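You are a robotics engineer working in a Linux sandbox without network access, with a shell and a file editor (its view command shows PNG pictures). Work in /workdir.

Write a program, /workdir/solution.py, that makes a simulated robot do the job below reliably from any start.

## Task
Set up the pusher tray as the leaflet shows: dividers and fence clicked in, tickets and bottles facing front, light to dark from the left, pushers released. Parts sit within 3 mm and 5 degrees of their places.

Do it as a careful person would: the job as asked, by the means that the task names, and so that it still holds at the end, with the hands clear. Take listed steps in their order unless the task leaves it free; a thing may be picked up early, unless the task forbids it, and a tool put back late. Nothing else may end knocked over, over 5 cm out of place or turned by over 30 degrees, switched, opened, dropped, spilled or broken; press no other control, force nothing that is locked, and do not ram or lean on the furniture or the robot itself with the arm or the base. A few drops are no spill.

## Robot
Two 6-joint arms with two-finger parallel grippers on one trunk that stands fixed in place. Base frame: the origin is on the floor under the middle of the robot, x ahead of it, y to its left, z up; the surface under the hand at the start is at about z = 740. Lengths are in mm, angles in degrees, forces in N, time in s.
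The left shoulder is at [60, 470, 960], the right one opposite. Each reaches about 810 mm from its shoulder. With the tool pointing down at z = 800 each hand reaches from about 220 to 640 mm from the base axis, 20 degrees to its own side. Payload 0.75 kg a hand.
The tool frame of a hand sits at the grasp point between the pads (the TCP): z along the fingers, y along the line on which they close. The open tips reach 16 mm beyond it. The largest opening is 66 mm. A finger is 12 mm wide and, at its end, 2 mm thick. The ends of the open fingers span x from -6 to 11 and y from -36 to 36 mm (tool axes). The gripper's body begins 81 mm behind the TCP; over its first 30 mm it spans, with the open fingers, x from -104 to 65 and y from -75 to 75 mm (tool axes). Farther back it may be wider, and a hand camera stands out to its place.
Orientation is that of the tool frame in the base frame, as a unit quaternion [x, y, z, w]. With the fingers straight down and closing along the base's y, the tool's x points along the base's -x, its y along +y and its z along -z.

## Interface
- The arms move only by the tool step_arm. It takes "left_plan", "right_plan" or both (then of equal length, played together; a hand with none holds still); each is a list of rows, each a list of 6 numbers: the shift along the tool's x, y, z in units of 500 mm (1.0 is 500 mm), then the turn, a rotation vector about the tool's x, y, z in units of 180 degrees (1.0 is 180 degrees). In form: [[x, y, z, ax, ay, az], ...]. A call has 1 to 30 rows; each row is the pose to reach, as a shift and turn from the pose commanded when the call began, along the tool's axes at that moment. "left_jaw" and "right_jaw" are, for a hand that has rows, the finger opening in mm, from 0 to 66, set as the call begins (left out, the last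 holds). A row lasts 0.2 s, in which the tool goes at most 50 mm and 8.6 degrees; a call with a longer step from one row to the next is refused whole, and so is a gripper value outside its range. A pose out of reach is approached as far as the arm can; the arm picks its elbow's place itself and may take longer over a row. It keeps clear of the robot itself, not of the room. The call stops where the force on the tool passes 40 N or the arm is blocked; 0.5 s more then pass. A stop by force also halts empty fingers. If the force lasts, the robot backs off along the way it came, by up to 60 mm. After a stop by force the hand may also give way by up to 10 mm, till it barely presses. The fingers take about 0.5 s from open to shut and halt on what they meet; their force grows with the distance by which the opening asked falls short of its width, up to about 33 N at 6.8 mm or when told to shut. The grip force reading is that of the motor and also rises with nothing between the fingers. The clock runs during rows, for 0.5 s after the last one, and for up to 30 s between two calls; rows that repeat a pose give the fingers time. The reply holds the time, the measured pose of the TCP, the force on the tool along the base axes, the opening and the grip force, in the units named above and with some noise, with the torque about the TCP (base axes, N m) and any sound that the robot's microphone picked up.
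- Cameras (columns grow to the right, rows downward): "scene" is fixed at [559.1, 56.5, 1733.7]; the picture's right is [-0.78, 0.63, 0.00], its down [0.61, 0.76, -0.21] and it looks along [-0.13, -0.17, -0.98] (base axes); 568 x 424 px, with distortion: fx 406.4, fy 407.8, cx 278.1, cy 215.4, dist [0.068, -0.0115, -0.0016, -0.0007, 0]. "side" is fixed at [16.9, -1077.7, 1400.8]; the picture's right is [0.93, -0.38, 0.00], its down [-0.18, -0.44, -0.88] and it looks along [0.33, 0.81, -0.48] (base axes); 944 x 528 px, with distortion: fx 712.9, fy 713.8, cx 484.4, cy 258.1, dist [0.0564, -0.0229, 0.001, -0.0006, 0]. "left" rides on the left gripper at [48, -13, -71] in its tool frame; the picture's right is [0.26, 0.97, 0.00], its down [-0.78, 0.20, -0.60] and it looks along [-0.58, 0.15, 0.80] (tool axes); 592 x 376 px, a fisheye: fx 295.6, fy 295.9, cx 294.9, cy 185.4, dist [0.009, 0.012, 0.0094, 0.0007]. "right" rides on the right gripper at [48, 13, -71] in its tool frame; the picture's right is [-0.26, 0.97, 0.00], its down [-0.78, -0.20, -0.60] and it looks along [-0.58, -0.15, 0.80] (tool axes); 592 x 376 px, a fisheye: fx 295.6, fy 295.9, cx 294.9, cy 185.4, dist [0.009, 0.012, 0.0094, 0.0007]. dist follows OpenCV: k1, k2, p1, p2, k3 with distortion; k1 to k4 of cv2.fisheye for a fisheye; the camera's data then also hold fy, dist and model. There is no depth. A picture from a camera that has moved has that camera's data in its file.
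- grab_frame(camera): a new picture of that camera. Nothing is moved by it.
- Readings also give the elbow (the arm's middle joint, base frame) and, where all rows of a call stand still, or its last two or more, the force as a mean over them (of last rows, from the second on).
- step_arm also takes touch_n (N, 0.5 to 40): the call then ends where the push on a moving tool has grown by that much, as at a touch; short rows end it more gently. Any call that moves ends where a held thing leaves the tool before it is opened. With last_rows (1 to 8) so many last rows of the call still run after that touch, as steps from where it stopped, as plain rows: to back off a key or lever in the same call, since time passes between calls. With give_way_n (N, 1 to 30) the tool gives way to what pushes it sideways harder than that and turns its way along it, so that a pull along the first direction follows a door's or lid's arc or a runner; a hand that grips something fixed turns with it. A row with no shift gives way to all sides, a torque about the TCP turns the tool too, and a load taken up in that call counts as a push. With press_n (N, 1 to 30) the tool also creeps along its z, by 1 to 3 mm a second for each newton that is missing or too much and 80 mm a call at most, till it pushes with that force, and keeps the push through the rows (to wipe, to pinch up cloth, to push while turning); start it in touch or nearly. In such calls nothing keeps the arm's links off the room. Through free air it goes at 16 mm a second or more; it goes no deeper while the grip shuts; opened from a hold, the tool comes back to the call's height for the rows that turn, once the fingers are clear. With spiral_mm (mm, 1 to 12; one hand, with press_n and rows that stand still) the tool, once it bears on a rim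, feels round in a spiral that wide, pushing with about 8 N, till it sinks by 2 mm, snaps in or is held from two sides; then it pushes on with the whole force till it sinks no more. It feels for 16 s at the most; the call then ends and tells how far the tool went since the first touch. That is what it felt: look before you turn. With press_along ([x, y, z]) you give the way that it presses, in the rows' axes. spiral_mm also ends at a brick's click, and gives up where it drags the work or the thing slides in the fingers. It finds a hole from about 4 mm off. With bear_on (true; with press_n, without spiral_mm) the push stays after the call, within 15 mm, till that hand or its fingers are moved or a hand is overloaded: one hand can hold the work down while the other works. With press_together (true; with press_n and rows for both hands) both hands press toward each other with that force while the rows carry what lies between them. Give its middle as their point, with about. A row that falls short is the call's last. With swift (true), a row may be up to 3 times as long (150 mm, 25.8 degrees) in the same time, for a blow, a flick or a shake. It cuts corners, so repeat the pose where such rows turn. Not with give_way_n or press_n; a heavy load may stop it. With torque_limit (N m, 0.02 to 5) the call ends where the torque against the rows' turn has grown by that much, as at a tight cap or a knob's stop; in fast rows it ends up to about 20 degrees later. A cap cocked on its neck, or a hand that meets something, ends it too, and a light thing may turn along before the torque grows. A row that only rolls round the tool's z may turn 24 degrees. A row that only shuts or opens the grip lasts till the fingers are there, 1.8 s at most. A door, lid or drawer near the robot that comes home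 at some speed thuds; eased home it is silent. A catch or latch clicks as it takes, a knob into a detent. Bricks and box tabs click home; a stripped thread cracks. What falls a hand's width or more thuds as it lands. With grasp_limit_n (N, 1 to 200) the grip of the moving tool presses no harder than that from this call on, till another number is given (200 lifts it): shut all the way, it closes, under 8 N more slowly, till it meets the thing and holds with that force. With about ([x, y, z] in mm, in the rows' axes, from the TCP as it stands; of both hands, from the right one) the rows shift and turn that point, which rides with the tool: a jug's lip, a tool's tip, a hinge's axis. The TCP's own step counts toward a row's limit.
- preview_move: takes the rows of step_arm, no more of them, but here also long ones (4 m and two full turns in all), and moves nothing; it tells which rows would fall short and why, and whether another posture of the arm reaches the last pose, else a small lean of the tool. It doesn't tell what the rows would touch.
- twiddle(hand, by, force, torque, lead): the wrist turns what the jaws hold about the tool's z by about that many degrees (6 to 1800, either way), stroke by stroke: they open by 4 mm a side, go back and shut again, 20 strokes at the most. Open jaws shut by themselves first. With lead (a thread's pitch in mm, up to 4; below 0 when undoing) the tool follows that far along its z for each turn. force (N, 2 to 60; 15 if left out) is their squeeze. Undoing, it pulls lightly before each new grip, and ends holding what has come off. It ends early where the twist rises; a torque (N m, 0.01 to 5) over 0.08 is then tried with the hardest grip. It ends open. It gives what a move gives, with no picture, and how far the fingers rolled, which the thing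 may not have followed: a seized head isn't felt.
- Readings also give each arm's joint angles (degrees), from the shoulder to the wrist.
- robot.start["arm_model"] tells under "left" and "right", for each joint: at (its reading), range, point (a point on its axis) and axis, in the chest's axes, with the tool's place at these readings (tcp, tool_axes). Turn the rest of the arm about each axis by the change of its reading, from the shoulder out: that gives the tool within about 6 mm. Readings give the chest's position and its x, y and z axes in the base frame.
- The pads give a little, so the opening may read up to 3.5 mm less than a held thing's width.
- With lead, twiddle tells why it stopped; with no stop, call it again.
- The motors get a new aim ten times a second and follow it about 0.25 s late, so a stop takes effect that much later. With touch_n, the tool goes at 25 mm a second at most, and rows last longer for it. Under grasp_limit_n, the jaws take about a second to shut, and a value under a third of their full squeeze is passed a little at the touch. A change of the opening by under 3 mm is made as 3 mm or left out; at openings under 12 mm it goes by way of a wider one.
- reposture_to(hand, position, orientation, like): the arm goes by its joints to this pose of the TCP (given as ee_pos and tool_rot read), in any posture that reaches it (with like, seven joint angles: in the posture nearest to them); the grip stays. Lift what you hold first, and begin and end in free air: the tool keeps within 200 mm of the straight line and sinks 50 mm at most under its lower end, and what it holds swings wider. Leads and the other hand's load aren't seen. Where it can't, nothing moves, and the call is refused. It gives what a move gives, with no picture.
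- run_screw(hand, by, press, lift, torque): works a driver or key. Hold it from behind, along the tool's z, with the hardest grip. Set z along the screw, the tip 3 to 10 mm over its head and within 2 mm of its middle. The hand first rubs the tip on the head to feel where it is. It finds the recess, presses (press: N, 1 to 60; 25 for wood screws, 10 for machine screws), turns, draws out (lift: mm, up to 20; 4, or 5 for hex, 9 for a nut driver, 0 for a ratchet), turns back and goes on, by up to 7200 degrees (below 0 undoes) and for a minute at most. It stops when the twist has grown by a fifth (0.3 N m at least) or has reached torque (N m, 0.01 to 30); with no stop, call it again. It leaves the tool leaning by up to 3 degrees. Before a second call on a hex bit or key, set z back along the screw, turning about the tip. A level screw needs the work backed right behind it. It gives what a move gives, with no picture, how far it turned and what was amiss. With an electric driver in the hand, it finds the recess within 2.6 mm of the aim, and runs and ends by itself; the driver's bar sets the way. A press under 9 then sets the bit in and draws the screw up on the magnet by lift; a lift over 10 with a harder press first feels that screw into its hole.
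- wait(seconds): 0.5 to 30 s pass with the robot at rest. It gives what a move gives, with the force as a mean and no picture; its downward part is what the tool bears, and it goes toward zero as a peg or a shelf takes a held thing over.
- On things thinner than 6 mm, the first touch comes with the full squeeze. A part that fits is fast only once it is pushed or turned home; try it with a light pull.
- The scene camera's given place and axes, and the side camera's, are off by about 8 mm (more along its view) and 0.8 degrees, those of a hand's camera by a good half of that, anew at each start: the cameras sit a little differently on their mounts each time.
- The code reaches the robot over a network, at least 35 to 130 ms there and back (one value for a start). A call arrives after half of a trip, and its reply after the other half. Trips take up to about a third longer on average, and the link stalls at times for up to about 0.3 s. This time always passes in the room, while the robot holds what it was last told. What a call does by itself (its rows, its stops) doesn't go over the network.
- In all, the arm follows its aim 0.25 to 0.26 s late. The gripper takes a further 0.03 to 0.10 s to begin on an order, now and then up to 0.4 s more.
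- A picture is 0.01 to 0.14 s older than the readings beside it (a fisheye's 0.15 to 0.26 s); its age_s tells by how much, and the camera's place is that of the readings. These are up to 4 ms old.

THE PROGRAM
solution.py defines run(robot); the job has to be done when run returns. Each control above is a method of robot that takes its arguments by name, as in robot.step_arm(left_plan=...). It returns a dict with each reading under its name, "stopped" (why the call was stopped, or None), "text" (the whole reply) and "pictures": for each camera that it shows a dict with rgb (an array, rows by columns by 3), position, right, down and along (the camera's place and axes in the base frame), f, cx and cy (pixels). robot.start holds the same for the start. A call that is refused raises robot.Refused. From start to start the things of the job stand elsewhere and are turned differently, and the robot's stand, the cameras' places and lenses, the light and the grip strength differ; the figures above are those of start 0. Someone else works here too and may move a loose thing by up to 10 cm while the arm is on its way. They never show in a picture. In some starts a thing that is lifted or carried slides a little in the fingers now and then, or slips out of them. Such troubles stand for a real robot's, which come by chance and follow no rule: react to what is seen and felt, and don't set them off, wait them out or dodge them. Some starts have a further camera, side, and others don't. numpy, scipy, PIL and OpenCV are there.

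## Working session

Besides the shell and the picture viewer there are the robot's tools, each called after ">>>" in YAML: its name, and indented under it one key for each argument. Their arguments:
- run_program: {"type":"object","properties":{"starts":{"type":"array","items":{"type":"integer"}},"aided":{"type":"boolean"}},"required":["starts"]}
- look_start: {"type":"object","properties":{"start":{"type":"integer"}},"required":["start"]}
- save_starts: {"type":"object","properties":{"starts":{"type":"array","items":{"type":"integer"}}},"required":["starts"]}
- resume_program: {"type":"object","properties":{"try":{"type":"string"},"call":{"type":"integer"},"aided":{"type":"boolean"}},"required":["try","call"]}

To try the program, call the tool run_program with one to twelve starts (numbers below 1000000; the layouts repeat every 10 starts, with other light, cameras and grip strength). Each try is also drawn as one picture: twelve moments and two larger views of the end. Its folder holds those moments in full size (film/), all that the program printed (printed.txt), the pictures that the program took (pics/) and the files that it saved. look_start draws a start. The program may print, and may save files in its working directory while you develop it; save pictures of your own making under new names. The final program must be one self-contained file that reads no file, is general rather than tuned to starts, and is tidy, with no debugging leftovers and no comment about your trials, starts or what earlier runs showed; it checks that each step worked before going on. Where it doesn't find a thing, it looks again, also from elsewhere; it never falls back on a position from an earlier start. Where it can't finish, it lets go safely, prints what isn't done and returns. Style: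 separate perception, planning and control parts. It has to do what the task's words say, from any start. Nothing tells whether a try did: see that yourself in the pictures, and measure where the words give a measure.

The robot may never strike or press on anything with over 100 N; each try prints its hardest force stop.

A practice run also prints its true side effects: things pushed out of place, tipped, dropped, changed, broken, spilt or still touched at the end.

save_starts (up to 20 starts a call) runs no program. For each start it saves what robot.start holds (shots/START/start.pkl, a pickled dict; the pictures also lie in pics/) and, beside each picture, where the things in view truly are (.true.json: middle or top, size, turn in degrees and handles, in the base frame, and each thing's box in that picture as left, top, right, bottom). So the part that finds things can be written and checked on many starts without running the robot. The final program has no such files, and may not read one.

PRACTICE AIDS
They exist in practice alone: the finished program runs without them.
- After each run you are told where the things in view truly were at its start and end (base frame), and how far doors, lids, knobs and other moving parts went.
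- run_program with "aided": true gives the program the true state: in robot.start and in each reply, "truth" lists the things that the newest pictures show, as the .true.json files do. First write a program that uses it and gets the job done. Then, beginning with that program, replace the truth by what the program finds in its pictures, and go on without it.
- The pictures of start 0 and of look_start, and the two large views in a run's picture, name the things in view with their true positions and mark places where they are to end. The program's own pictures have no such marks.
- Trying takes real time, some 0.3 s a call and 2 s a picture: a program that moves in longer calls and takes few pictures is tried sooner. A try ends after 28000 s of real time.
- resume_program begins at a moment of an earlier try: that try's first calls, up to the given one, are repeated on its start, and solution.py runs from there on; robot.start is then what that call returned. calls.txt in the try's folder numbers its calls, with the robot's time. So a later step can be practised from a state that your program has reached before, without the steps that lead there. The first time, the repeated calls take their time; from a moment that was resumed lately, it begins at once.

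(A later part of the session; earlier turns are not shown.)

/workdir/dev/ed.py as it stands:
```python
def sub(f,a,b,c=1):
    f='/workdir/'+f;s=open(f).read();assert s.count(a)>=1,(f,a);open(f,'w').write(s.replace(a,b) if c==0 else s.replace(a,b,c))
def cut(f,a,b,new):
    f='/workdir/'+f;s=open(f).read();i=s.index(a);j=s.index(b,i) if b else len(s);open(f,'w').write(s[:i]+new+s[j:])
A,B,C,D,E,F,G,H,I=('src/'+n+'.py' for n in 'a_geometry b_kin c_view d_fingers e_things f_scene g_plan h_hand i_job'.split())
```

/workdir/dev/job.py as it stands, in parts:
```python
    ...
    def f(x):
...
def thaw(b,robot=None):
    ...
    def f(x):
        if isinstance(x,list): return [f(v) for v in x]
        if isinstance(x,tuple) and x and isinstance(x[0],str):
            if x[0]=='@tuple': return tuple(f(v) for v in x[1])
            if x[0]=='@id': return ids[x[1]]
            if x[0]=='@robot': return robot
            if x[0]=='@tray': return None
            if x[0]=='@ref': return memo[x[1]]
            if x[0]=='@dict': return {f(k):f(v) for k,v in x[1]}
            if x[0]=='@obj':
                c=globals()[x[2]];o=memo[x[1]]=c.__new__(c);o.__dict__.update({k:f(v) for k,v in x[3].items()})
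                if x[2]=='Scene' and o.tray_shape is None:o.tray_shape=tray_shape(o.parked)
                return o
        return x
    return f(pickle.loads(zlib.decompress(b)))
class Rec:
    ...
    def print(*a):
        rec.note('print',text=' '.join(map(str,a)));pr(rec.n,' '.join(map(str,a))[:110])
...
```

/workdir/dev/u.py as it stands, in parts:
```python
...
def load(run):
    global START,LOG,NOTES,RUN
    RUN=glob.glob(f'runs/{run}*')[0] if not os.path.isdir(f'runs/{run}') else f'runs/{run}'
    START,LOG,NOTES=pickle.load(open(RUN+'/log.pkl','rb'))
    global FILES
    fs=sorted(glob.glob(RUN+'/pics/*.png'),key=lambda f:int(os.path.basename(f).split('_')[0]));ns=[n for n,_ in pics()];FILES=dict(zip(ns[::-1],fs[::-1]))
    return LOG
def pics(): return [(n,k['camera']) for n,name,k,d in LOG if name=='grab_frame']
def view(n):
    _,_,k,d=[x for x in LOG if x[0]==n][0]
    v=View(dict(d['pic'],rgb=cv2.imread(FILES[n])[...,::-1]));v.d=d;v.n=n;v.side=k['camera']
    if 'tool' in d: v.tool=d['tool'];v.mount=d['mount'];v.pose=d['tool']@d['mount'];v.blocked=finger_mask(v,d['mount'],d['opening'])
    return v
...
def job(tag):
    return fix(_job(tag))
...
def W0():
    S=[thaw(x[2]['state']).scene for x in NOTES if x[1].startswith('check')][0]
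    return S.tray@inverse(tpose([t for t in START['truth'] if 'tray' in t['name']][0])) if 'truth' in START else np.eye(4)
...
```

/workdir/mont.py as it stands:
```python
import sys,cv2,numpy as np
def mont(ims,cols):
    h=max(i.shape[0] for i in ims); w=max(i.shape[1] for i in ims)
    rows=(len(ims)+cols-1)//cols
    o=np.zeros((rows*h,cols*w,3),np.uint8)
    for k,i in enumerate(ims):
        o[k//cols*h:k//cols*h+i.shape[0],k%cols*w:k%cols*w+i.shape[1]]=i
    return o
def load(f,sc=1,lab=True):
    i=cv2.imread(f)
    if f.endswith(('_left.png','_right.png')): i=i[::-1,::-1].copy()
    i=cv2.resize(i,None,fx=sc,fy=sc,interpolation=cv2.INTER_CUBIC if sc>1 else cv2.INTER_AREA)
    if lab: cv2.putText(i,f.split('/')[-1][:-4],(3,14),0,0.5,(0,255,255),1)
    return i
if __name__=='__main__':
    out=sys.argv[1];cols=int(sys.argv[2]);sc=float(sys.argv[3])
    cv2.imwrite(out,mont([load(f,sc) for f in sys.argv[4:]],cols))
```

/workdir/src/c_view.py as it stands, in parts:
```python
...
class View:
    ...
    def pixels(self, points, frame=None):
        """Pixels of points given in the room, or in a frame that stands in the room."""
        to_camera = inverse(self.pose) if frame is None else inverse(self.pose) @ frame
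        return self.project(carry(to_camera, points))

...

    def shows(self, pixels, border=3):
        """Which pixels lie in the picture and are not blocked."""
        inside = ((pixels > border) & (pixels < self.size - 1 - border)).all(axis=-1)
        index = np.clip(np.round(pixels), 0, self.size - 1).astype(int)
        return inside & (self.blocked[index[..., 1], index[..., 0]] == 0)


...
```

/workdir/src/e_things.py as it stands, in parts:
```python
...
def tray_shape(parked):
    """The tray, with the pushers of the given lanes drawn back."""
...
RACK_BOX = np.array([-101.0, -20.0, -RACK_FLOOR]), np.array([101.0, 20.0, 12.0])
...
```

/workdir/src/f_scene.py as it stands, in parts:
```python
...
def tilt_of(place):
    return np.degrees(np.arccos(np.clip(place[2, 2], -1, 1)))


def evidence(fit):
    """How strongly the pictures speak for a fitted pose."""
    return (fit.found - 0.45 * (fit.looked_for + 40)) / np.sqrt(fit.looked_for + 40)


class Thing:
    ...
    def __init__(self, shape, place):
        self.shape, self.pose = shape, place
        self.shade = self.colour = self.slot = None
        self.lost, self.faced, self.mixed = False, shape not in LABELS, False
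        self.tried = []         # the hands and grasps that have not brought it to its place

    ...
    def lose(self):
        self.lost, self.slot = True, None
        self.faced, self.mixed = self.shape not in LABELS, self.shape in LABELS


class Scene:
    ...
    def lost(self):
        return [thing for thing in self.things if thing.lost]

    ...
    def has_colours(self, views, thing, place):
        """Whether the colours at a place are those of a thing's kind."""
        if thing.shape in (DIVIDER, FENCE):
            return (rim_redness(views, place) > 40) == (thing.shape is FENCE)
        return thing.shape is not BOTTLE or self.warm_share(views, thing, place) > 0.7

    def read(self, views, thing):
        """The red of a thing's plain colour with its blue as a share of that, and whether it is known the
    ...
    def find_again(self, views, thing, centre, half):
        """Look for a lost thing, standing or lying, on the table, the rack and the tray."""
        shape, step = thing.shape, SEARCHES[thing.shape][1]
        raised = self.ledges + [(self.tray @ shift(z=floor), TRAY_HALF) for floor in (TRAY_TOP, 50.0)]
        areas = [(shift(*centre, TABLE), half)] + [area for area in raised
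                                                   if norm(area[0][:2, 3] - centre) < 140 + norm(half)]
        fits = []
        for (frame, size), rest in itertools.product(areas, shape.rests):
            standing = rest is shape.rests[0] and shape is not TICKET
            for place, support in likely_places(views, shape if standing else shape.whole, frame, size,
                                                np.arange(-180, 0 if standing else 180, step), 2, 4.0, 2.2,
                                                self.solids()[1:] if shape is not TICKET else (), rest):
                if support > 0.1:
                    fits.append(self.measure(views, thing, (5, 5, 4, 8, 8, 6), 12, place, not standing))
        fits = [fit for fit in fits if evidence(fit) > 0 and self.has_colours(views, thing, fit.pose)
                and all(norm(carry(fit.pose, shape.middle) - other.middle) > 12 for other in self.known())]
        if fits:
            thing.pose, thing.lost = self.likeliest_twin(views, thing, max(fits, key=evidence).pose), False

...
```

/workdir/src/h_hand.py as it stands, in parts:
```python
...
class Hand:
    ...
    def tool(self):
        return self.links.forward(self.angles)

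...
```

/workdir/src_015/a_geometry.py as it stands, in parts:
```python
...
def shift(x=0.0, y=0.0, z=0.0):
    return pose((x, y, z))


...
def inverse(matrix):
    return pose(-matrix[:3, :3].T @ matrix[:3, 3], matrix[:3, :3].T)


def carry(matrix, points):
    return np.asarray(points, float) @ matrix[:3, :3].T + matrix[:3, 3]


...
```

```bash
cd /workdir && cat src/i_job.py
```

```text
# ======================================================================================
# Control: the job
# ======================================================================================

PAD = shift(2.7, 0, 8)      # the middle of the pads, in the tool's frame
# Where a part is aimed at each try, along and across itself.
TRIES = ((0, 0), (0, 0), (-2.5, 0), (2.5, 0), (0, -2), (0, 2), (-6, 0), (0, 0), (6, 0))
MOST_TROUBLES = 14


class Job:
    """Carries out the leaflet's steps, checking each one."""

    def __init__(self, robot):
        self.robot = robot
        self.hands = [Hand(robot, side) for side in ("left", "right")]
        self.scene = None
        self.working = None         # the hand that is out over the table
        self.refuge = None          # where the held thing can be set down, and the opening that frees it
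        self.stocked = self.inspected = False
        self.troubles = 0

    # ---------------------------------------------------------------- getting ready

    def calibrate_camera(self, hand):
        """Learn the place of a hand's camera from pictures of its fingers."""
        best = 0.0
        for heading in (0, 35, -25):
            hand.settle_in(pointing(450, hand.sign * 330, 1130, hand.sign * heading, 60))
            shots = []
            for opening in (WIDE, 30.0):
                hand.grip(opening)
                shots.append((hand.look(masked=False), hand.opening))
            mount, share = calibrate_mount(hand.side, shots)
            if share > best:
                hand.mount, best = mount, share
            if best > 0.7:
                break
        hand.move(parking(hand), jaw=WIDE)

    def find_tray(self):
        view = View(self.robot.grab_frame(camera="scene")["pictures"]["scene"])
        guess = likely_places([view], TRAY, shift(400, -50, TABLE), (200, 200), np.arange(-48, 49, 4), 1, 5.0, 1.2)
        return upright(locate([view], TRAY, guess[0][0], (10, 10, 10, 1, 1, 4), reach=3).pose, TABLE)

    def calibrate(self):
        """Learn the errors of the cameras and arms, and the tray's place, from pictures of the tray."""
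        for hand in self.hands:
            self.calibrate_camera(hand)
        sightings, rough = [], self.find_tray()
        tray = rough
        for used, hand in enumerate(self.hands, 1):
            seen, self.working = 0, hand
            for tool in overview_poses(hand, carry(tray, (0, 0, TRAY_TOP)), 9):
                hand.move(tool)
                view, guess = hand.look(), tray
                if seen < 2:
                    half = 60 + 50 * self.troubles
                    guess = likely_places([view], TRAY, tray, (half, half), np.arange(-half, half + 1, 15) / 5, 1,
                                          4.0, 4.0)[0][0]
                fit = locate([view], TRAY, guess, (15, 15, 15, 4, 4, 4), reach=20)
                if fit.share > 0.75 - 0.1 * min(self.troubles, 2):
                    seen += 1
                    sightings.append((hand, hand.angles, inverse(hand.tool) @ fit.pose))
                    links, tray = calibrate_arms(self.hands[:used], sightings, rough)
                    for each in links:
                        each.links = links[each]
            hand.move(parking(hand))
            if seen < 4:
                raise Trouble("the %s camera does not find the tray" % hand.side)
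        if not self.troubles and norm((self.find_tray() - rough)[:2, 3]) > 8:
            raise Trouble("the tray has been moved")
        self.scene, self.working = Scene(tray), None

    def scan(self, hand, variant):
        """Pictures of a hand's half of the table."""
        self.use(hand)
        views = []
        for tool in survey_poses(hand, variant):
            self.travel(hand, tool, jaw=WIDE)
            views.append(hand.look())
        return views

    def survey(self):
        """Find all parts and tell their shades."""
        views = {hand: [] for hand in self.hands}
        for variant in range(2 * self.troubles, 2 * self.troubles + 2):
            for hand in self.hands:
                views[hand] += self.scan(hand, variant)
            missing = self.scene.take_stock([(views[hand], *HALVES[hand.side]) for hand in self.hands])
            if not missing and self.scene.sort_shades(sum(views.values(), [])):
                self.stocked = True
                return
        raise Trouble("not all parts were made out: " + (", ".join(missing) or "their shades"))

    # ---------------------------------------------------------------- moving about

    def use(self, hand):
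        """Make way for a hand."""
        if self.working not in (None, hand):
            self.travel(self.working, parking(self.working))
        self.working = hand

    def travel(self, hand, end, jaw=None, room=14.0):
        route = plan_route(hand, hand.tool, end, extent(hand, jaw), self.scene.solids(hand.load), room)
        for goal in route:
            hand.move(goal, pace=22.0 if hand.load else 35.0, jaw=jaw if goal is end else None)

    def step_back(self, hand, tool):
        """Look with open fingers at what lies under a pose of the tool."""
        self.travel(hand, standoff(hand, tool, gripper_points(WIDE), self.scene.solids()), jaw=WIDE)
        return hand.look()

    def overview(self, point, count=5):
        """Pictures of a point from several sides."""
        for hand in sorted(self.hands, key=lambda each: norm(each.links.shoulder - point)):
            views = []
            for tool in overview_poses(hand, point, count):
                self.use(hand)
                self.travel(hand, tool, jaw=WIDE)
                views.append(hand.look())
            if views:
                break
        return views

    # ---------------------------------------------------------------- picking

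    def identify(self, thing):
        """Have a square look at a thing's front or back."""
        hand, tool = plan_reading(self.hands, self.scene, thing) or (None, None)
        views = []
        if hand:
            self.use(hand)
            self.travel(hand, tool, jaw=WIDE)
            views = [hand.look()]
            self.measure(views, thing, 12)
        self.scene.identify(views, thing)

    def measure(self, views, thing, reach):
        """Bring the pose of a loose thing up to date."""
        size = reach / 3
        fit = self.scene.measure(views, thing, (size, size, 1.5, 0.5, 0.5, size * (2 if thing.shape is BOTTLE else 0.8)),
                                 reach)
        if fit.share < 0.35:
            thing.lose()
            raise Trouble("the %s is not where it was" % thing)
        thing.pose = fit.pose

    def pick(self, transfer):
        """Take hold of a thing and lift it."""
        hand, thing, grasp = transfer.hand, transfer.thing, transfer.grasp
        self.use(hand)
        views = [self.step_back(hand, thing.pose @ grasp.tool)]
        self.measure(views, thing, 12)
        for other in self.scene.loose():
            if other is not thing and norm(other.middle - thing.middle) < 170 and self.scene.is_gone(views, other):
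                other.lose()
                raise Trouble("the %s is not where it was" % other)
        hand.grip(min(grasp.jaw + 18, WIDE), 1)
        self.travel(hand, shift(z=34) @ thing.pose @ grasp.tool, room=1.0)
        self.measure(views + [hand.look()], thing, 5)
        hand.move(shift(z=22) @ thing.pose @ grasp.tool, pace=6.0, jaw=max(grasp.jaw, 16.0))
        hand.move(thing.pose @ grasp.tool, pace=6.0, within=2.0)
        thing.tried.append((hand, grasp.tool))
        hand.grasp = grasp.squared(inverse(thing.pose) @ hand.tool)
        hand.load, self.refuge = thing, (thing.pose, grasp.jaw)
        hand.grip(0.0, 5)
        hand.move(shift(z=25) @ hand.tool, pace=7.0)

    def look_at_load(self, hand):
        """Measure how a bottle or a ticket sits in the fingers; gives the picture, with the load masked."""
        view, thing, best = hand.look(), hand.load, None
        for size, reach in ((1, 8), (3, 20)) if thing.shape in LABELS else ():
            if best is None or best.share < 0.7:
                spread = (2 * size, 0.4, 2 * size, 0.4, 1.5 * size ** 1.5, 2.0 * size if thing.shape is BOTTLE else 0.4)
                fit = locate([view], thing.shape, hand.tool @ inverse(hand.grasp), spread, (), reach, hand.tool @ PAD)
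                best = fit if best is None or fit.share > best.share + 0.1 else best
        if best and best.share > 0.6:
            hand.grasp = inverse(best.pose) @ hand.tool
        thing.pose = hand.tool @ inverse(hand.grasp)
        view.hide(thing.shape.screens(thing.pose))
        return view

    # ---------------------------------------------------------------- placing

    def sight_tray(self, views, load=None):
        """The tray's pose as a hand finds it from where it is."""
        for chosen in (views, views[-1:]):
            fit = self.scene.measure_tray(chosen, load)
            if fit.share > 0.55:
                return fit.pose
        if fit.share < 0.3 and fit.looked_for > 120:
            raise Trouble("the tray is not where it was")
        return self.scene.tray

    def put(self, transfer, for_good):
        """Carry the held thing to its slot, lower it in and let go."""
        hand, thing, slot, place = transfer.hand, transfer.thing, transfer.slot, transfer.place
        tray = self.scene.tray
        if thing.shape is BOTTLE:
            self.travel(hand, within_reach(hand, tray @ slot.hover(30) @ place @ hand.grasp))
        else:
            self.travel(hand, standoff(hand, tray @ slot.hover() @ place @ hand.grasp, extent(hand),
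                                       self.scene.solids(thing), 30.0))
        views = [self.look_at_load(hand)]
        tray = self.sight_tray(views, thing)
        if thing.shape is not BOTTLE:
            self.travel(hand, within_reach(hand, tray @ slot.hover(20) @ place @ hand.grasp))
        highest = 0.0
        for along, across in TRIES:
            aim = place @ (shift(0, along) if thing.shape is BOTTLE else shift(along, across))
            hand.move(tray @ slot.hover(11) @ aim @ hand.grasp, pace=5.0)
            views.append(self.look_at_load(hand))
            tray = self.sight_tray(views[-2:], thing)
            excess = self.lower(hand, slot, tray, aim @ hand.grasp)
            # A part that has slid down in the fingers stops too high; it is in if it sinks lower than at other tries.
            if self.click_in(hand) if for_good and slot.clicks else excess < np.clip(highest - 4, slot.play, 14):
                break
            highest = max(highest, excess)
            hand.move(at_height(hand.tool, (tray @ slot.hover(16) @ place @ hand.grasp)[2, 3]), pace=5.0)
        else:
            raise Trouble("the %s does not go in" % thing)
        self.refuge, thing.tried = (self.scene.tray @ place, transfer.grasp.jaw), []
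        thing.slot = slot if for_good else None
        self.check_placed(self.let_go(hand), thing)

    def lower(self, hand, slot, tray, tool):
        """Lower the held thing toward a pose of the tool in the tray; tells by how much it stops too high."""
        goal, inside = tray @ tool, tray @ slot.hover(-8) @ tool
        hand.heard = ""
        hand.move(tray @ slot.hover(4) @ tool, pace=3.0)
        if not slot.clicks:
            hand.move(inside, pace=2.5, free=False)
        if slot.clicks or hand.tool[2, 3] < inside[2, 3] + 3.8:
            if slot.behind:
                hand.move(tray @ shift(slot.behind, 0, 5) @ tool, pace=6.0)
                hand.move(tray @ shift(0, 0, 4) @ tool, pace=4.0, free=False)
            hand.move(shift(z=0.8) @ goal, pace=2.2, free=False)
        hand.press(3.0 if slot.clicks else 1.5)
        return hand.tool[2, 3] - goal[2, 3]

    def click_in(self, hand):
        """Press harder and harder on a rail; tells whether it was heard to snap in."""
        for force in (8.0, 14.0, 20.0, 25.0):
            if "snap" not in hand.heard:
                hand.press(force)
        return "snap" in hand.heard

    def set_down(self, hand):
        """Set the held thing down at its refuge and let go."""
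        thing, place = hand.load, self.refuge[0]
        if norm((hand.tool - place @ hand.grasp)[:3, 3]) > 6:
            self.travel(hand, shift(z=28) @ place @ hand.grasp)
            self.look_at_load(hand)
            hand.move(shift(z=18) @ place @ hand.grasp, pace=5.0, within=1.5)
            hand.move(shift(z=0.5) @ place @ hand.grasp, pace=2.5, free=False)
            hand.press(1.5)
        self.measure([self.let_go(hand)], thing, 12)

    def let_go(self, hand):
        """Open the fingers on a thing that has reached its refuge, and draw back; gives a picture of it."""
        hand.press(0.0, hold=1)
        thing, hand.load, tool = hand.load, None, hand.tool
        thing.pose, jaw = self.refuge
        hand.grip(jaw)
        hand.move(shift(z=34) @ hand.tool, pace=7.0)
        return self.step_back(hand, tool)

    def check_placed(self, view, thing):
        """See that a thing sits in the tray where it is known to be; if it doesn't, it counts as loose."""
        tray, place = self.sight_tray([view]), inverse(self.scene.tray) @ thing.pose
        if thing.slot and thing.shape not in LABELS:
            return
        spread = {TICKET: (3, 1.5, 3, 1, 5, 1), BOTTLE: (3, 2, 1, 1, 1, 3)}.get(thing.shape, (3, 1, 1, 0.5, 0.5, 0.5))
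        fit = self.scene.measure([view], thing, spread, guess=tray @ place)
        if fit.share < 0.3 and fit.looked_for > 20:
            thing.lose()
            raise Trouble("the %s is not where it was put" % thing)
        if thing.shape is TICKET and (abs(fit.x[4]) > 6 or fit.x[2] > 3):
            thing.pose, thing.slot = self.scene.tray @ inverse(tray) @ fit.pose, None
            raise Trouble("the %s sits askew" % thing)

    def advance(self):
        """Make the next move toward filling the tray."""
        wanted = open_slots(self.scene)[0].shape
        for thing in self.scene.loose(wanted):
            if thing.stands and thing.mixed:
                return self.identify(thing)
        transfer, goal = choose_transfer(self.hands, self.scene)
        if goal and not transfer.thing.faced:
            return self.identify(transfer.thing)
        while transfer:
            self.pick(transfer)
            if transfer.slot is None:
                self.refuge = (self.scene.tray @ transfer.place, transfer.grasp.jaw)
                return self.set_down(transfer.hand)
            self.put(transfer, transfer.slot is goal)
            transfer = transfer.slot is not goal and plan_transfer(self.hands, self.scene, transfer.thing, goal)

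    def release(self, lane):
        """Draw a pusher off its catch, lead it up to the bottles and let it go."""
        hand, lean, first, x, last = plan_release(self.hands, self.scene, lane)
        self.use(hand)
        grasp = pusher_grasp(PUSHER_PARKED, lane, first, lean)
        tray = self.sight_tray([self.step_back(hand, self.scene.tray @ grasp)])
        hand.grip(pusher_jaw(lean) + 4, 1)
        self.travel(hand, within_reach(hand, shift(z=62) @ tray @ grasp))
        hand.move(shift(z=20) @ tray @ grasp, pace=10.0)
        hand.move(tray @ grasp, pace=5.0)
        hand.grip(0.0, 6, grasp_limit_n=15.0)
        if 24 < hand.opening < 40:
            held = shift(*(hand.tool - tray @ grasp)[:3, 3])
            hand.move(*(held @ tray @ pusher_grasp(*values, lean) for values in
                        np.linspace((PUSHER_PARKED, lane, first), (x, lane, last), 4)[1:]), pace=5.0, free=False)
        hand.grip(pusher_jaw(lean), grasp_limit_n=200.0)
        hand.move(within_reach(hand, tray @ shift(8, 0, 20) @ inverse(tray) @ hand.tool), pace=5.0)
        hand.move(within_reach(hand, shift(z=45) @ hand.tool), pace=10.0)
        if self.scene.pusher_share([self.step_back(hand, tray @ grasp)], lane) > 0.6:
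            raise Trouble("a pusher is still drawn back")
        self.scene.note_release(lane)

    def inspect(self):
        """Look over the finished tray."""
        self.scene.review(self.overview(carry(self.scene.tray, (-30, 0, TRAY_TOP)), 4))
        self.inspected = not self.scene.lost()

    # ---------------------------------------------------------------- after a mishap

    def free_hand(self, hand):
        """Put down what a hand still holds, and lift the hand clear; gives the place where it was."""
        thing = hand.load
        if thing and hand.opening > EMPTY:
            try:
                if hand.tool[2, 3] < (self.refuge[0] @ hand.grasp)[2, 3] - 6:
                    hand.move(shift(z=20) @ hand.tool, pace=5.0)
                self.set_down(hand)
            except Trouble:
                pass
        if hand.load:
            thing.pose, hand.load = hand.tool @ inverse(hand.grasp), None
            thing.lose()
        place = hand.tool[:3, 3]
        if place[2] < OVER_ALL:
            if hand.opening > EMPTY:
                hand.grip(min(hand.opening + 6, WIDE), grasp_limit_n=200.0)
            hand.move(within_reach(hand, shift(z=30) @ hand.tool), pace=8.0)
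            hand.move(within_reach(hand, at_height(hand.tool, max(OVER_ALL, hand.tool[2, 3]))), pace=15.0)
        hand.move(parking(hand), jaw=WIDE)
        hand.settle_in(parking(hand))
        return place

    def look_again(self, place):
        """Look over the surroundings of a place, and search for all that is lost: near by, then everywhere."""
        scene = self.scene
        views = self.overview(np.r_[place[:2], TABLE + 20])
        scene.review(views)
        for thing in scene.lost():
            if norm(thing.middle[:2] - place[:2]) > 80:
                views = views[-5:] + self.overview(np.r_[thing.middle[:2], TABLE + 20])
            scene.find_again(views, thing, thing.middle[:2], (140, 140))
        for hand in self.hands:
            if scene.lost():
                views = self.scan(hand, self.troubles)
                scene.review(views)
                for thing in scene.lost():
                    scene.find_again(views, thing, *HALVES[hand.side])
        if scene.lost():
            raise Trouble("the %s cannot be found" % scene.lost()[0])

    def recover(self):
        place = self.free_hand(self.working) if self.working else None
        self.working = None
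        if self.stocked:
            lost = self.scene.lost()
            self.look_again(lost[0].middle if lost else self.scene.tray[:3, 3] if place is None else place)

    # ---------------------------------------------------------------- the whole

    def step(self):
        """Do the next thing that is to be done; tells whether there was one."""
        if self.scene is None:
            self.calibrate()
        elif not self.stocked:
            self.survey()
        elif self.scene.lost():
            self.look_again(self.scene.lost()[0].middle)
        elif open_slots(self.scene):
            self.advance()
        elif self.scene.parked:
            self.release(self.scene.parked[0])
        elif not self.inspected:
            self.inspect()
        else:
            self.use(None)
            return False
        return True

    def carry_out(self):
        trouble = None
        while self.troubles <= MOST_TROUBLES:
            try:
                if trouble:
                    self.recover()
                    trouble = None
                if not self.step():
                    return
            except (Trouble, self.robot.Refused) as error:
                print("Trouble:", error)
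                trouble, self.troubles = error, self.troubles + 1
        self.give_up()

    def give_up(self):
        try:
            if self.working:
                self.free_hand(self.working)
        except (Trouble, self.robot.Refused) as error:
            print("The hand is not clear:", error)
        things, parked = (self.scene.things, self.scene.parked) if self.scene else ([], LANES)
        undone = [slot.name for slot in SLOTS if all(thing.slot is not slot for thing in things)]
        print("Not done:", ", ".join(undone + ["release of %d pushers" % len(parked)] * bool(parked)) or "last check")


def run(robot):
    Job(robot).carry_out()
```

```bash
cd /workdir && cat dev/u.py dev/n7.py dev/x3.py dev/s.py build.py; ls runs | tail -40 | tr '\n' ' '
```

```text
import sys,json,glob,os,pickle,time
sys.path.insert(0,'/workdir');os.chdir('/workdir')
for _f in sorted(glob.glob('/workdir/src/*.py')): exec(compile(open(_f).read(),_f,'exec'))
from mont import mont
np.set_printoptions(precision=2,suppress=True,linewidth=200)
def show(c,sc=1.5,gam=1.0):
    im=(255*(c.rgb[...,::-1]/255.)**gam).astype(np.uint8)
    im=cv2.resize(im,None,fx=sc,fy=sc,interpolation=cv2.INTER_CUBIC)
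    return im
def dots(im,uv,col=(0,0,255),sc=1.5,r=1):
    for p in (np.asarray(uv).reshape(-1,2)+.5)*sc-.5:
        if np.abs(p).max()<1e4: cv2.circle(im,tuple(np.round(p*16).astype(int)),int(r*16),col,-1,cv2.LINE_AA,4)
def maskline(im,view,sc=1.5):
    for c in cv2.findContours(view.blocked,cv2.RETR_LIST,cv2.CHAIN_APPROX_NONE)[0]: dots(im,c[::4,0],(0,255,255),sc,.7)
def flip(im): return im[::-1,::-1].copy()
def chest(st): return pose(st['chest position'])
def reading(o,h): return pose(o[h+'_ee_pos'],Rotation.from_quat(o[h+'_tool_rot']).as_matrix())
def load(run):
    global START,LOG,NOTES,RUN
    RUN=glob.glob(f'runs/{run}*')[0] if not os.path.isdir(f'runs/{run}') else f'runs/{run}'
    START,LOG,NOTES=pickle.load(open(RUN+'/log.pkl','rb'))
    global FILES
    fs=sorted(glob.glob(RUN+'/pics/*.png'),key=lambda f:int(os.path.basename(f).split('_')[0]));ns=[n for n,_ in pics()];FILES=dict(zip(ns[::-1],fs[::-1]))
    return LOG
def pics(): return [(n,k['camera']) for n,name,k,d in LOG if name=='grab_frame']
def view(n):
    _,_,k,d=[x for x in LOG if x[0]==n][0]
    v=View(dict(d['pic'],rgb=cv2.imread(FILES[n])[...,::-1]));v.d=d;v.n=n;v.side=k['camera']
    if 'tool' in d: v.tool=d['tool'];v.mount=d['mount'];v.pose=d['tool']@d['mount'];v.blocked=finger_mask(v,d['mount'],d['opening'])
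    return v
def lab(im,t): cv2.putText(im,str(t),(3,14),0,0.5,(0,255,255),1);return im
def sheet(ns,cols=3,sc=1,out='v/a.png',gam=1.0):
    cv2.imwrite(out,mont([lab(flip(show(view(n),sc,gam)) if view(n).side in('left','right') else show(view(n),sc,gam),n) for n in ns],cols))
def moves(a,b,h='left'):
    K=Linkage(START['arm_model'][h],chest(START))
    for n,name,k,d in LOG:
        if a<=n<=b and name=='step_arm' and h+'_plan' in k:
            print(n,len(k[h+'_plan']),np.array(k[h+'_plan'][-1])*ROW_UNITS,'pos',d[h+'_ee_pos'],'q',np.array(d[h+'_joint angles'])[K.moving],'F',d.get(h+'_mean force',d[h+'_wrist_force']),d[h+'_gripper_width'],d['stopped'] or '',{a:b for a,b in d.items() if not a.startswith(('left_','right_','chest','time','stopped','left joints','right joints'))} or '')
def lags(h='left',T=None):
    K=Linkage(START['arm_model'][h],chest(START));q=K.home.copy();T=K.home_tool if T is None else T;out=[]
    for n,name,k,d in LOG:
        if name=='reposture_to' and k['hand']==h: T=pose(k['position'],Rotation.from_quat(k['orientation']).as_matrix())
        elif name=='step_arm' and h+'_plan' in k: T=T@nudge(np.array(k[h+'_plan'][-1])*ROW_UNITS)
        else: continue
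        qm=np.array(d[h+'_joint angles'])[K.moving]
        if d['stopped']: T=reading(d,h)
        qc=K.solve(T,qm);out.append((n,qc,qm,d))
    return out
def crop(v,cx,cy,w,h,sc,gam=1.0,pts=None):
    im=show(v,sc,gam)
    if pts is not None: dots(im,pts,sc=sc,r=1)
    im=flip(im);return im[max(0,int((cy-h/2)*sc)):int((cy+h/2)*sc),max(0,int((cx-w/2)*sc)):int((cx+w/2)*sc)]
def state(tag):
    n,_,k=[x for x in NOTES if x[1]=='check '+tag][-1];hs,st=pickle.loads(k['state']);H={}
    for d in hs:
        h=Hand.__new__(Hand);h.__dict__.update(d)
        for k in('links','read_links'):
            l=Linkage.__new__(Linkage);l.__dict__.update(d[k]);setattr(h,k,l)
        H[h.side]=h
    return H,st
def tagged(tag,side=None): return [v for v in (view(n) for n,t,_ in NOTES if t==tag) if side in(None,v.side)]
def truths(W): return [(t['name'],W@flat_pose(t['centre'][0],t['centre'][1],t['foot_top_z'][0],t['yaw']+90)) for t in START['truth']]
def overlay(v,shape,T,sc=3,boxes=(),w=200,h=200):
    im=show(v,sc);ps=[]
    for e,c in zip(shape.layers,((0,0,255),(0,255,0),(255,0,255))):
        p=edge_pixels(v,e,inverse(v.pose)@T,[(inverse(T)@f,a,b) for f,a,b in boxes])[1];dots(im,p,c,sc,1);ps.append(p)
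    p=np.concatenate(ps);c=(p.min(0)+p.max(0))/2 if len(p) else v.size/2
    x=int(np.clip(c[0]-w/2,0,v.size[0]-w)*sc);y=int(np.clip(c[1]-h/2,0,v.size[1]-h)*sc)
    im=im[y:y+int(h*sc),x:x+int(w*sc)];return flip(im) if v.fisheye else im
def close_views(tag,key,starts=range(20,30),run='009'):
    out=[]
    for s in starts:
        load(f'{run}_start{s}');H,(tray,W)=state('cal');TT=[T for n,T in truths(W) if key in n]
        for v in tagged(tag):
            T=min(TT,key=lambda T:norm((inverse(T)@v.tool)[:2,3]-((-10,0) if 'side' in tag else (-40,0))));v.s=s;v.all=truths(W);out.append((v,T))
    return out
_j=open('/workdir/dev/job.py').read();exec(_j[_j.index('import pickle'):_j.index('_run=run')])
def job(tag):
    return fix(_job(tag))
def fix(j):
    if j.scene and not hasattr(j.scene,"holder"): j.scene.holder=[];j.scene.ledges=[(f[0]@shift(z=12),RACK_BOX[1][:2]+10) for f in j.scene.fixtures[1:]]
    return j
def _job(tag):
    return thaw([x for x in NOTES if x[1]=='check '+tag][-1][2]['state'])
def tpose(t):
    T=flat_pose(t['centre'][0],t['centre'][1],t['foot_top_z'][0],t['yaw']+90)
    return T@spin(z=-90) if 'ticket' in t['name'] else T
def truth_at(n):
    for m,name,k,d in LOG[::-1]:
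        if m<=n and 'truth' in d: return d['truth']
    return START.get('truth',[])
def W0():
    S=[thaw(x[2]['state']).scene for x in NOTES if x[1].startswith('check')][0]
    return S.tray@inverse(tpose([t for t in START['truth'] if 'tray' in t['name']][0])) if 'truth' in START else np.eye(4)
def story(a=0,b=9999,mv=False):
    W=W0();ev=[(n,1,t,k) for n,t,k in NOTES]+[(n,0,name,(k,d)) for n,name,k,d in LOG];ev.sort(key=lambda e:e[:2])
    f1=lambda x:' '.join('%.1f'%v for v in x)
    for n,_,t,k in ev:
        if not a<=n<=b: continue
        if t=='fit' and (k['by'][1] in ('colour','take_stock','read','is_gone') or k['by'][0]=='search'): continue
        if t=='fit':
            c=[W@tpose(x) for x in truth_at(n) if k['shape'] in x['name']];e=''
            if c:
                T=min(c,key=lambda T:norm((T-k['pose'])[:3,3]));e=as_six(inverse(T)@k['pose']) if (inverse(T)@k['pose'])[0,0]>0 else as_six(inverse(T@spin(z=180))@k['pose']);e=f1(e) if norm(e[:3])<25 else ''
            print(n,'  ',k['shape'],k['by'][0] if k['by'][0]!='measure' else k['by'][1],'%.2f/%d'%(k['share'],k['n']),'| d',f1(as_six(inverse(k['guess'])@k['pose'])),'| err',e)
        elif t=='pick': print(n,'PICK',k['side'],k['thing'],'->',k['slot'],'p%.0f h%.0f'%(pitch_of(k['grasp']),heading_of(k['grasp'])),f1(k['pose'][:3,3]))
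        elif t=='print': print(n,'PRINT',k['text'])
        elif t=='step_arm':
            k,d=k;s='left' if 'left_plan' in k else 'right'
            if d['stopped'] or 'heard' in d or mv:
                print(n,d['stack'][1:3],f1(d['tool'][:3,3]) if 'tool' in d else '','miss '+f1(np.r_[(d['tool']-d['goal'])[:3,3]]) if 'goal' in d and 'tool' in d else '','F',f1(d.get(s+'_mean force',d[s+'_wrist_force'])),'w',d[s+'_gripper_width'],d.get('heard',''),(d['stopped'] or '')[:120])
exec(open('/workdir/dev/u.py').read())
load(sys.argv[1]);j=job('dropped');S=j.scene;W=W0();S.holder=[];S.ledges=[(S.fixtures[1][0]@shift(z=12),RACK_BOX[1][:2]+10)]
n0=[x[0] for x in NOTES if x[1]=='check dropped'][0];ns=[n for n,c in pics() if n>n0];V=[view(n) for n in ns];ims=[]
m=S.measure;F=[]
def mm(*a,**k): f=m(*a,**k);F.append(f);return f
S.measure=mm
for t in S.lost():
    vs=V[:5] if t.shape is DIVIDER else V[5:10];t0=time.time();old=t.pose;F.clear()
    S.find_again(vs,t,t.middle[:2],(140,140))
    print(t,'LOST' if t.lost else '',t.middle.round(),'x',t.pose[:3,0],'z',t.pose[:3,2],'turned',round(norm(turn_vector(inverse(old)@t.pose))),round(time.time()-t0),'s')
    tw=F[-8:] if t.shape is TICKET and not t.lost else []
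    print('    ',[(carry(f.pose,t.shape.middle).round().astype(int).tolist(),round(tilt_of(f.pose)),round(f.share,2),round(evidence(f),1)) for f in sorted(F[:len(F)-len(tw)],key=evidence)[::-1][:5]],[round(evidence(f),1) for f in tw])
    v=max(vs,key=lambda v:m([v],t,(1,1,1,1,1,1),3).looked_for);ims.append(overlay(v,t.shape.whole,t.pose,2.5,w=230,h=160))
cv2.imwrite('v/a.png',mont(ims,3))
print([(t['name'][:5],t['centre']) for t in truth_at(9999) if 'ticket' in t['name'] or 'div' in t['name']])
def drop(J,thing,slot,up,roll,move=(0,0)):
    t=direct_transfer([J.hands[0]],J.scene,thing,thing.pose,slot);h=t.hand
    J.pick(t);h.move(shift(z=up-25)@h.tool,pace=10.)
    P=h.tool@inverse(h.grasp)
    h.move(within_reach(h,shift(*move,0)@P@spin(x=roll)@h.grasp),pace=10.)
    thing.pose=h.tool@inverse(h.grasp)
    h.load=None;h.grip(30.);thing.lose();h.move(within_reach(h,shift(z=70)@h.tool))
    print('dropped',thing,h.tool[:3,3].round())
def experiment(rb):
    J=Job(rb);S=J.scene
    D=sorted(S.loose(DIVIDER),key=lambda t:t.pose[1,3]);T=S.loose(TICKET)
    drop(J,D[0],DIVIDER_SLOTS[0],40,30);drop(J,D[3],DIVIDER_SLOTS[0],40,-30)
    drop(J,S.loose(FENCE)[0],FENCE_SLOT,40,-25)
    drop(J,T[0],TICKET_SLOTS[0],40,25,(-10,90));drop(J,T[1],TICKET_SLOTS[0],40,-20,(0,0));drop(J,T[2],TICKET_SLOTS[0],40,-25,(70,-10))
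    h=J.hands[0];h.move(parking(h),jaw=WIDE)
    rb.note('check dropped',state=freeze(J))
    J.overview(np.array([520,180,760.]));J.overview(np.array([350,170,760.]));J.scan(h,0)
exec(open('/workdir/dev/u.py').read())
load(sys.argv[1]);story(int(sys.argv[2]),int(sys.argv[3]),len(sys.argv)>4)
"""build.py -> final; build.py dev [run tag] [extra.py]"""
import sys,glob,pickle,base64
src=''.join(open(f).read() for f in sorted(glob.glob('/workdir/src/*.py')))
a=sys.argv[1:]
if a:
    src+=open('/workdir/dev/job.py').read()
    if a[-1].endswith('.py'): src+='\n'+open(a.pop()).read()
    if len(a)>1:
        notes=pickle.load(open(f'/workdir/runs/{a[1]}/log.pkl','rb'))[2]
        n,_,k=[x for x in notes if x[1]=='check '+a[2]][-1]
        src+=f'\nRESUME=({n},{base64.b64encode(k["state"])!r})\n';print('resume at',n)
compile(src,'s','exec');open('/workdir/solution.py','w').write(src)
009_start21 009_start22 009_start23 009_start24 009_start25 009_start26 009_start27 009_start28 009_start29 010_start30 010_start31 010_start34 011_start34 012_start34 013_start40 013_start41 013_start42 013_start43 013_start45 013_start46 013_start47 013_start48 013_start49 014_start45 014_start48 014_start49 015_start50 015_start51 015_start52 015_start53 015_start54 015_start55 015_start56 015_start57 015_start58 015_start59 015_start64 015_start68 016_start55 017_start55 
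```

```bash
cd /workdir && grep -H "Trouble\|find " runs/01[345]*/printed.txt | cut -c1-170
```

```text
runs/013_start45/printed.txt:    raise Trouble("the %s arm was stopped: %s" % (self.side, stopped))
runs/013_start45/printed.txt:<run_path>.Trouble: the right arm was stopped: stopped in row 6 (right hand): the held thing left the tool; the commanded pose is now the mea
runs/013_start48/printed.txt:    raise Trouble("the %s arm was stopped: %s" % (self.side, stopped))
runs/013_start48/printed.txt:<run_path>.Trouble: the right arm was stopped: stopped in row 5 (right hand): the held thing left the tool; the commanded pose is now the mea
runs/013_start49/printed.txt:    raise Trouble("the %s is not where it was" % thing)
runs/013_start49/printed.txt:<run_path>.Trouble: the divider is not where it was
runs/014_start48/printed.txt:524 Trouble: the right hand cannot reach [466.   9. 913.]
runs/014_start48/printed.txt:559 find tan bottle LOST
runs/014_start48/printed.txt:570 find tan bottle LOST
runs/014_start48/printed.txt:581 find tan bottle LOST
runs/014_start48/printed.txt:581 Trouble: the tan bottle cannot be found
runs/014_start48/printed.txt:594 find tan bottle LOST
runs/014_start48/printed.txt:605 find tan bottle LOST
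runs/014_start48/printed.txt:616 find tan bottle (array([391., -36., 804.]), 0, -27)
runs/014_start48/printed.txt:624 Trouble: the tan bottle is not where it was
runs/014_start48/printed.txt:640 find tan bottle LOST
runs/014_start48/printed.txt:651 find tan bottle LOST
runs/014_start48/printed.txt:662 find tan bottle (array([ 612., -134.,  763.]), 92, 2)
runs/014_start48/printed.txt:679 Trouble: the right arm was stopped: stopped in row 26 (right hand): the force on the tool passed its limit at 
runs/014_start48/printed.txt:727 Trouble: the right arm was stopped: stopped in row 23 (right hand): the force on the tool passed its limit at 
runs/015_start50/printed.txt:226 Trouble: the divider does not go in
runs/015_start50/printed.txt:351 Trouble: the divider does not go in
runs/015_start50/printed.txt:456 Trouble: the divider does not go in
runs/015_start50/printed.txt:581 Trouble: the divider does not go in
runs/015_start50/printed.txt:695 Trouble: the divider does not go in
runs/015_start52/printed.txt:621 Trouble: the right hand cannot reach [483. -35. 839.]
runs/015_start53/printed.txt:517 Trouble: the right arm was stopped: stopped in row 4 (right hand): the held thing left the tool; the commanded
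runs/015_start53/printed.txt:529 find tan bottle (array([ 599., -443.,  762.]), 90, 0)
runs/015_start59/printed.txt:547 Trouble: the right arm was stopped: stopped in row 6 (right hand): the force on the tool passed its limit at 5
runs/015_start59/printed.txt:557 Trouble: the right hand is held back
runs/015_start59/printed.txt:558 Trouble: the right hand is held back
runs/015_start59/printed.txt:559 Trouble: the right hand is held back
runs/015_start59/printed.txt:560 Trouble: the right hand is held back
runs/015_start64/printed.txt:588 Trouble: the right hand is held back
runs/015_start64/printed.txt:598 Trouble: the right hand is held back
runs/015_start64/printed.txt:599 Trouble: the right hand is held back
runs/015_start64/printed.txt:600 Trouble: the right hand is held back
runs/015_start64/printed.txt:601 Trouble: the right hand is held back
```

```bash
cd /workdir && PYTHONPATH=dev python3 - <<'X'
from ed import *
sub(C,'''    def shows(self, pixels, border=3):''','''    def without(self, known):
        """A copy in which the edges of known things (shape, pose) are blocked, so that they speak for nothing else."""
        other, parts = copy.copy(self), np.linspace(0, 1, 9)[:, None]
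        other.blocked = self.blocked.copy()
        for shape, place in known:
            for start, end, _, _ in (edge for edges in shape.layers for edge in edges.listed):
                line = self.pixels(np.array(start) + parts * np.subtract(end, start), place)
                cv2.polylines(other.blocked, [np.round(line).astype(np.int32)], False, 1, 3)
        return other

    def shows(self, pixels, border=3):''')
sub(F,'''        fits = []
        for (frame, size), rest in''','''        views = [view.without([(self.tray_shape, self.tray)]) for view in views]
        fits = []
        for (frame, size), rest in''')
sub('dev/job.py',"""if x[2]=='Scene' and o.tray_shape is None:o.tray_shape=tray_shape(o.parked)
""","""if x[2]=='Scene' and o.tray_shape is None:o.tray_shape=tray_shape(o.parked)
                if x[2]=='Scene' and not hasattr(o,'holder'):o.holder=[];o.ledges=[(f[0]@shift(z=12),RACK_BOX[1][:2]+10) for f in o.fixtures[1:]]
""")
X
cat > dev/n8.py <<'X'
exec(open('/workdir/dev/u.py').read())
load(sys.argv[1]);tag=sys.argv[2];j=job(tag);S=j.scene;W=W0()
n0=[x[0] for x in NOTES if x[1]=='check '+tag][-1];ns=[n for n,c in pics() if n>n0][:5];V=[view(n) for n in ns];print(ns)
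for h in j.hands:
    if h.load: t=h.load;t.pose=h.tool@inverse(h.grasp);h.load=None;t.lose()
m=S.measure;F=[]
def mm(*a,**k): f=m(*a,**k);F.append(f);return f
S.measure=mm
for t in S.lost():
    t0=time.time();F.clear();S.find_again(V,t,t.middle[:2],(140,140))
    print(t,'LOST' if t.lost else '',t.middle.round(),round(tilt_of(t.pose)),round(time.time()-t0),'s')
    print('    ',[(carry(f.pose,t.shape.middle).round().astype(int).tolist(),round(tilt_of(f.pose)),round(f.share,2),round(evidence(f),1)) for f in sorted(F,key=evidence)[::-1][:5]])
X
(python3 dev/n8.py 015_start53 'recover 1' > /tmp/o1 2>&1 &) ; python3 dev/n7.py 017_start55; cat /tmp/o1
```

```text
fence LOST [398. 206. 803.] x [ 0.17 -0.98 -0.  ] z [0.41 0.07 0.91] turned 0 73 s
     [([374, 201, 744], 92, 0.48, np.float64(-0.0)), ([436, -72, 759], 91, 0.63, np.float64(-0.0)), ([429, -20, 759], 91, 0.48, np.float64(-1.0)), ([316, -41, 783], 3, 0.47, np.float64(-1.3)), ([528, 126, 765], 23, 0.35, np.float64(-3.0))] []
divider  [528. 120. 742.] x [ 1.    0.04 -0.01] z [ 0.03 -0.99 -0.14] turned 68 53 s
     [([528, 120, 742], 98, 0.69, np.float64(4.7)), ([397, -79, 761], 95, 0.77, np.float64(0.9)), ([539, 169, 741], 97, 0.42, np.float64(-1.4)), ([423, -54, 776], 4, 0.48, np.float64(-1.4)), ([313, 157, 760], 98, 0.42, np.float64(-1.6))] []
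divider  [544. 308. 741.] x [-0.94 -0.33  0.  ] z [-0.32  0.93 -0.16] turned 129 21 s
     [([544, 308, 741], 99, 0.66, np.float64(3.3)), ([448, 150, 758], 1, 0.42, np.float64(-1.4)), ([313, 157, 760], 98, 0.42, np.float64(-1.6)), ([547, 293, 763], 9, 0.4, np.float64(-1.9)), ([302, 59, 759], 98, 0.31, np.float64(-2.7))] []
cocoa ticket  [338. 216. 760.] x [ 0.27 -0.96 -0.04] z [-0.96 -0.27 -0.01] turned 68 34 s
     [([338, 216, 760], 90, 0.92, np.float64(7.6)), ([338, 216, 760], 89, 0.81, np.float64(6.9)), ([275, 317, 742], 93, 0.81, np.float64(3.5)), ([378, 259, 744], 91, 0.66, np.float64(2.3)), ([275, 317, 742], 93, 0.61, np.float64(1.4))] [np.float64(7.9), np.float64(6.6), np.float64(8.4), np.float64(5.0), np.float64(8.1), np.float64(5.9), np.float64(8.4), np.float64(4.9)]
ivory ticket  [441.  77. 742.] x [-0.39 -0.92 -0.01] z [-0.92  0.39  0.03] turned 109 77 s
     [([441, 77, 742], 91, 0.97, np.float64(8.3)), ([441, 77, 742], 91, 0.85, np.float64(7.5)), ([338, 216, 760], 90, 0.92, np.float64(7.3)), ([338, 216, 760], 89, 0.78, np.float64(5.9)), ([426, 85, 762], 6, 0.55, np.float64(0.7))] [np.float64(8.2), np.float64(7.7), np.float64(8.0), np.float64(4.8), np.float64(8.2), np.float64(7.5), np.float64(8.0), np.float64(4.6)]
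tan ticket  [426.  85. 762.] x [ 0.45  0.89 -0.08] z [0.1  0.05 0.99] turned 160 85 s
     [([441, 77, 742], 88, 0.96, np.float64(7.6)), ([338, 216, 760], 90, 0.92, np.float64(7.3)), ([441, 77, 742], 88, 0.83, np.float64(6.9)), ([338, 216, 760], 89, 0.78, np.float64(5.9)), ([426, 85, 762], 6, 0.54, np.float64(0.6))] [np.float64(0.5), np.float64(-1.7), np.float64(-1.0), np.float64(-2.9), np.float64(0.8), np.float64(-1.2), np.float64(-0.9), np.float64(-3.3)]
[('ivory', [338.0, 213.0, 760.0]), ('tan p', [441.0, 73.0, 742.0]), ('cocoa', [276.0, 314.0, 742.0]), ('lane ', [543.0, 304.0, 744.0]), ('lane ', [542.0, 199.0, 759.0]), ('lane ', [540.0, 148.0, 759.0])]
[521, 523, 525, 527, 529]
tan bottle  [ 599. -443.  762.] 90 11 s
     [([599, -443, 762], 90, 0.86, np.float64(8.2)), ([606, -447, 756], 88, 0.31, np.float64(-3.8)), ([598, -506, 762], 91, 0.21, np.float64(-4.9)), ([458, -491, 786], 0, 0.06, np.float64(-6.3)), ([605, -416, 788], 3, 0.17, np.float64(-7.1))]
```

```bash
cd /workdir && PYTHONPATH=dev python3 - <<'X'
from ed import *
sub(F,'''        fits = [fit for fit in fits if evidence(fit) > 0 and self.has_colours(views, thing, fit.pose)
''','''        enough = max(1.5 - 0.3 * thing.searches, 0.0)
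        thing.searches += 1
        fits = [fit for fit in fits if evidence(fit) > enough and self.has_colours(views, thing, fit.pose)
''')
sub(F,'''        self.tried = []         # the hands''','''        self.searches = 0       # how often it has been looked for since it was lost
        self.tried = []         # the hands''')
sub(F,'''        self.lost, self.slot = True, None
''','''        self.lost, self.slot, self.searches = True, None, 0
''')
sub('dev/job.py',"""                return o
""","""                if x[2]=='Thing' and not hasattr(o,'searches'):o.searches=0
                return o
""")
X
echo "DEV_TROUBLES=6" > dev/x6.py; python3 build.py dev dev/x6.py
```

```text
(no output)
```

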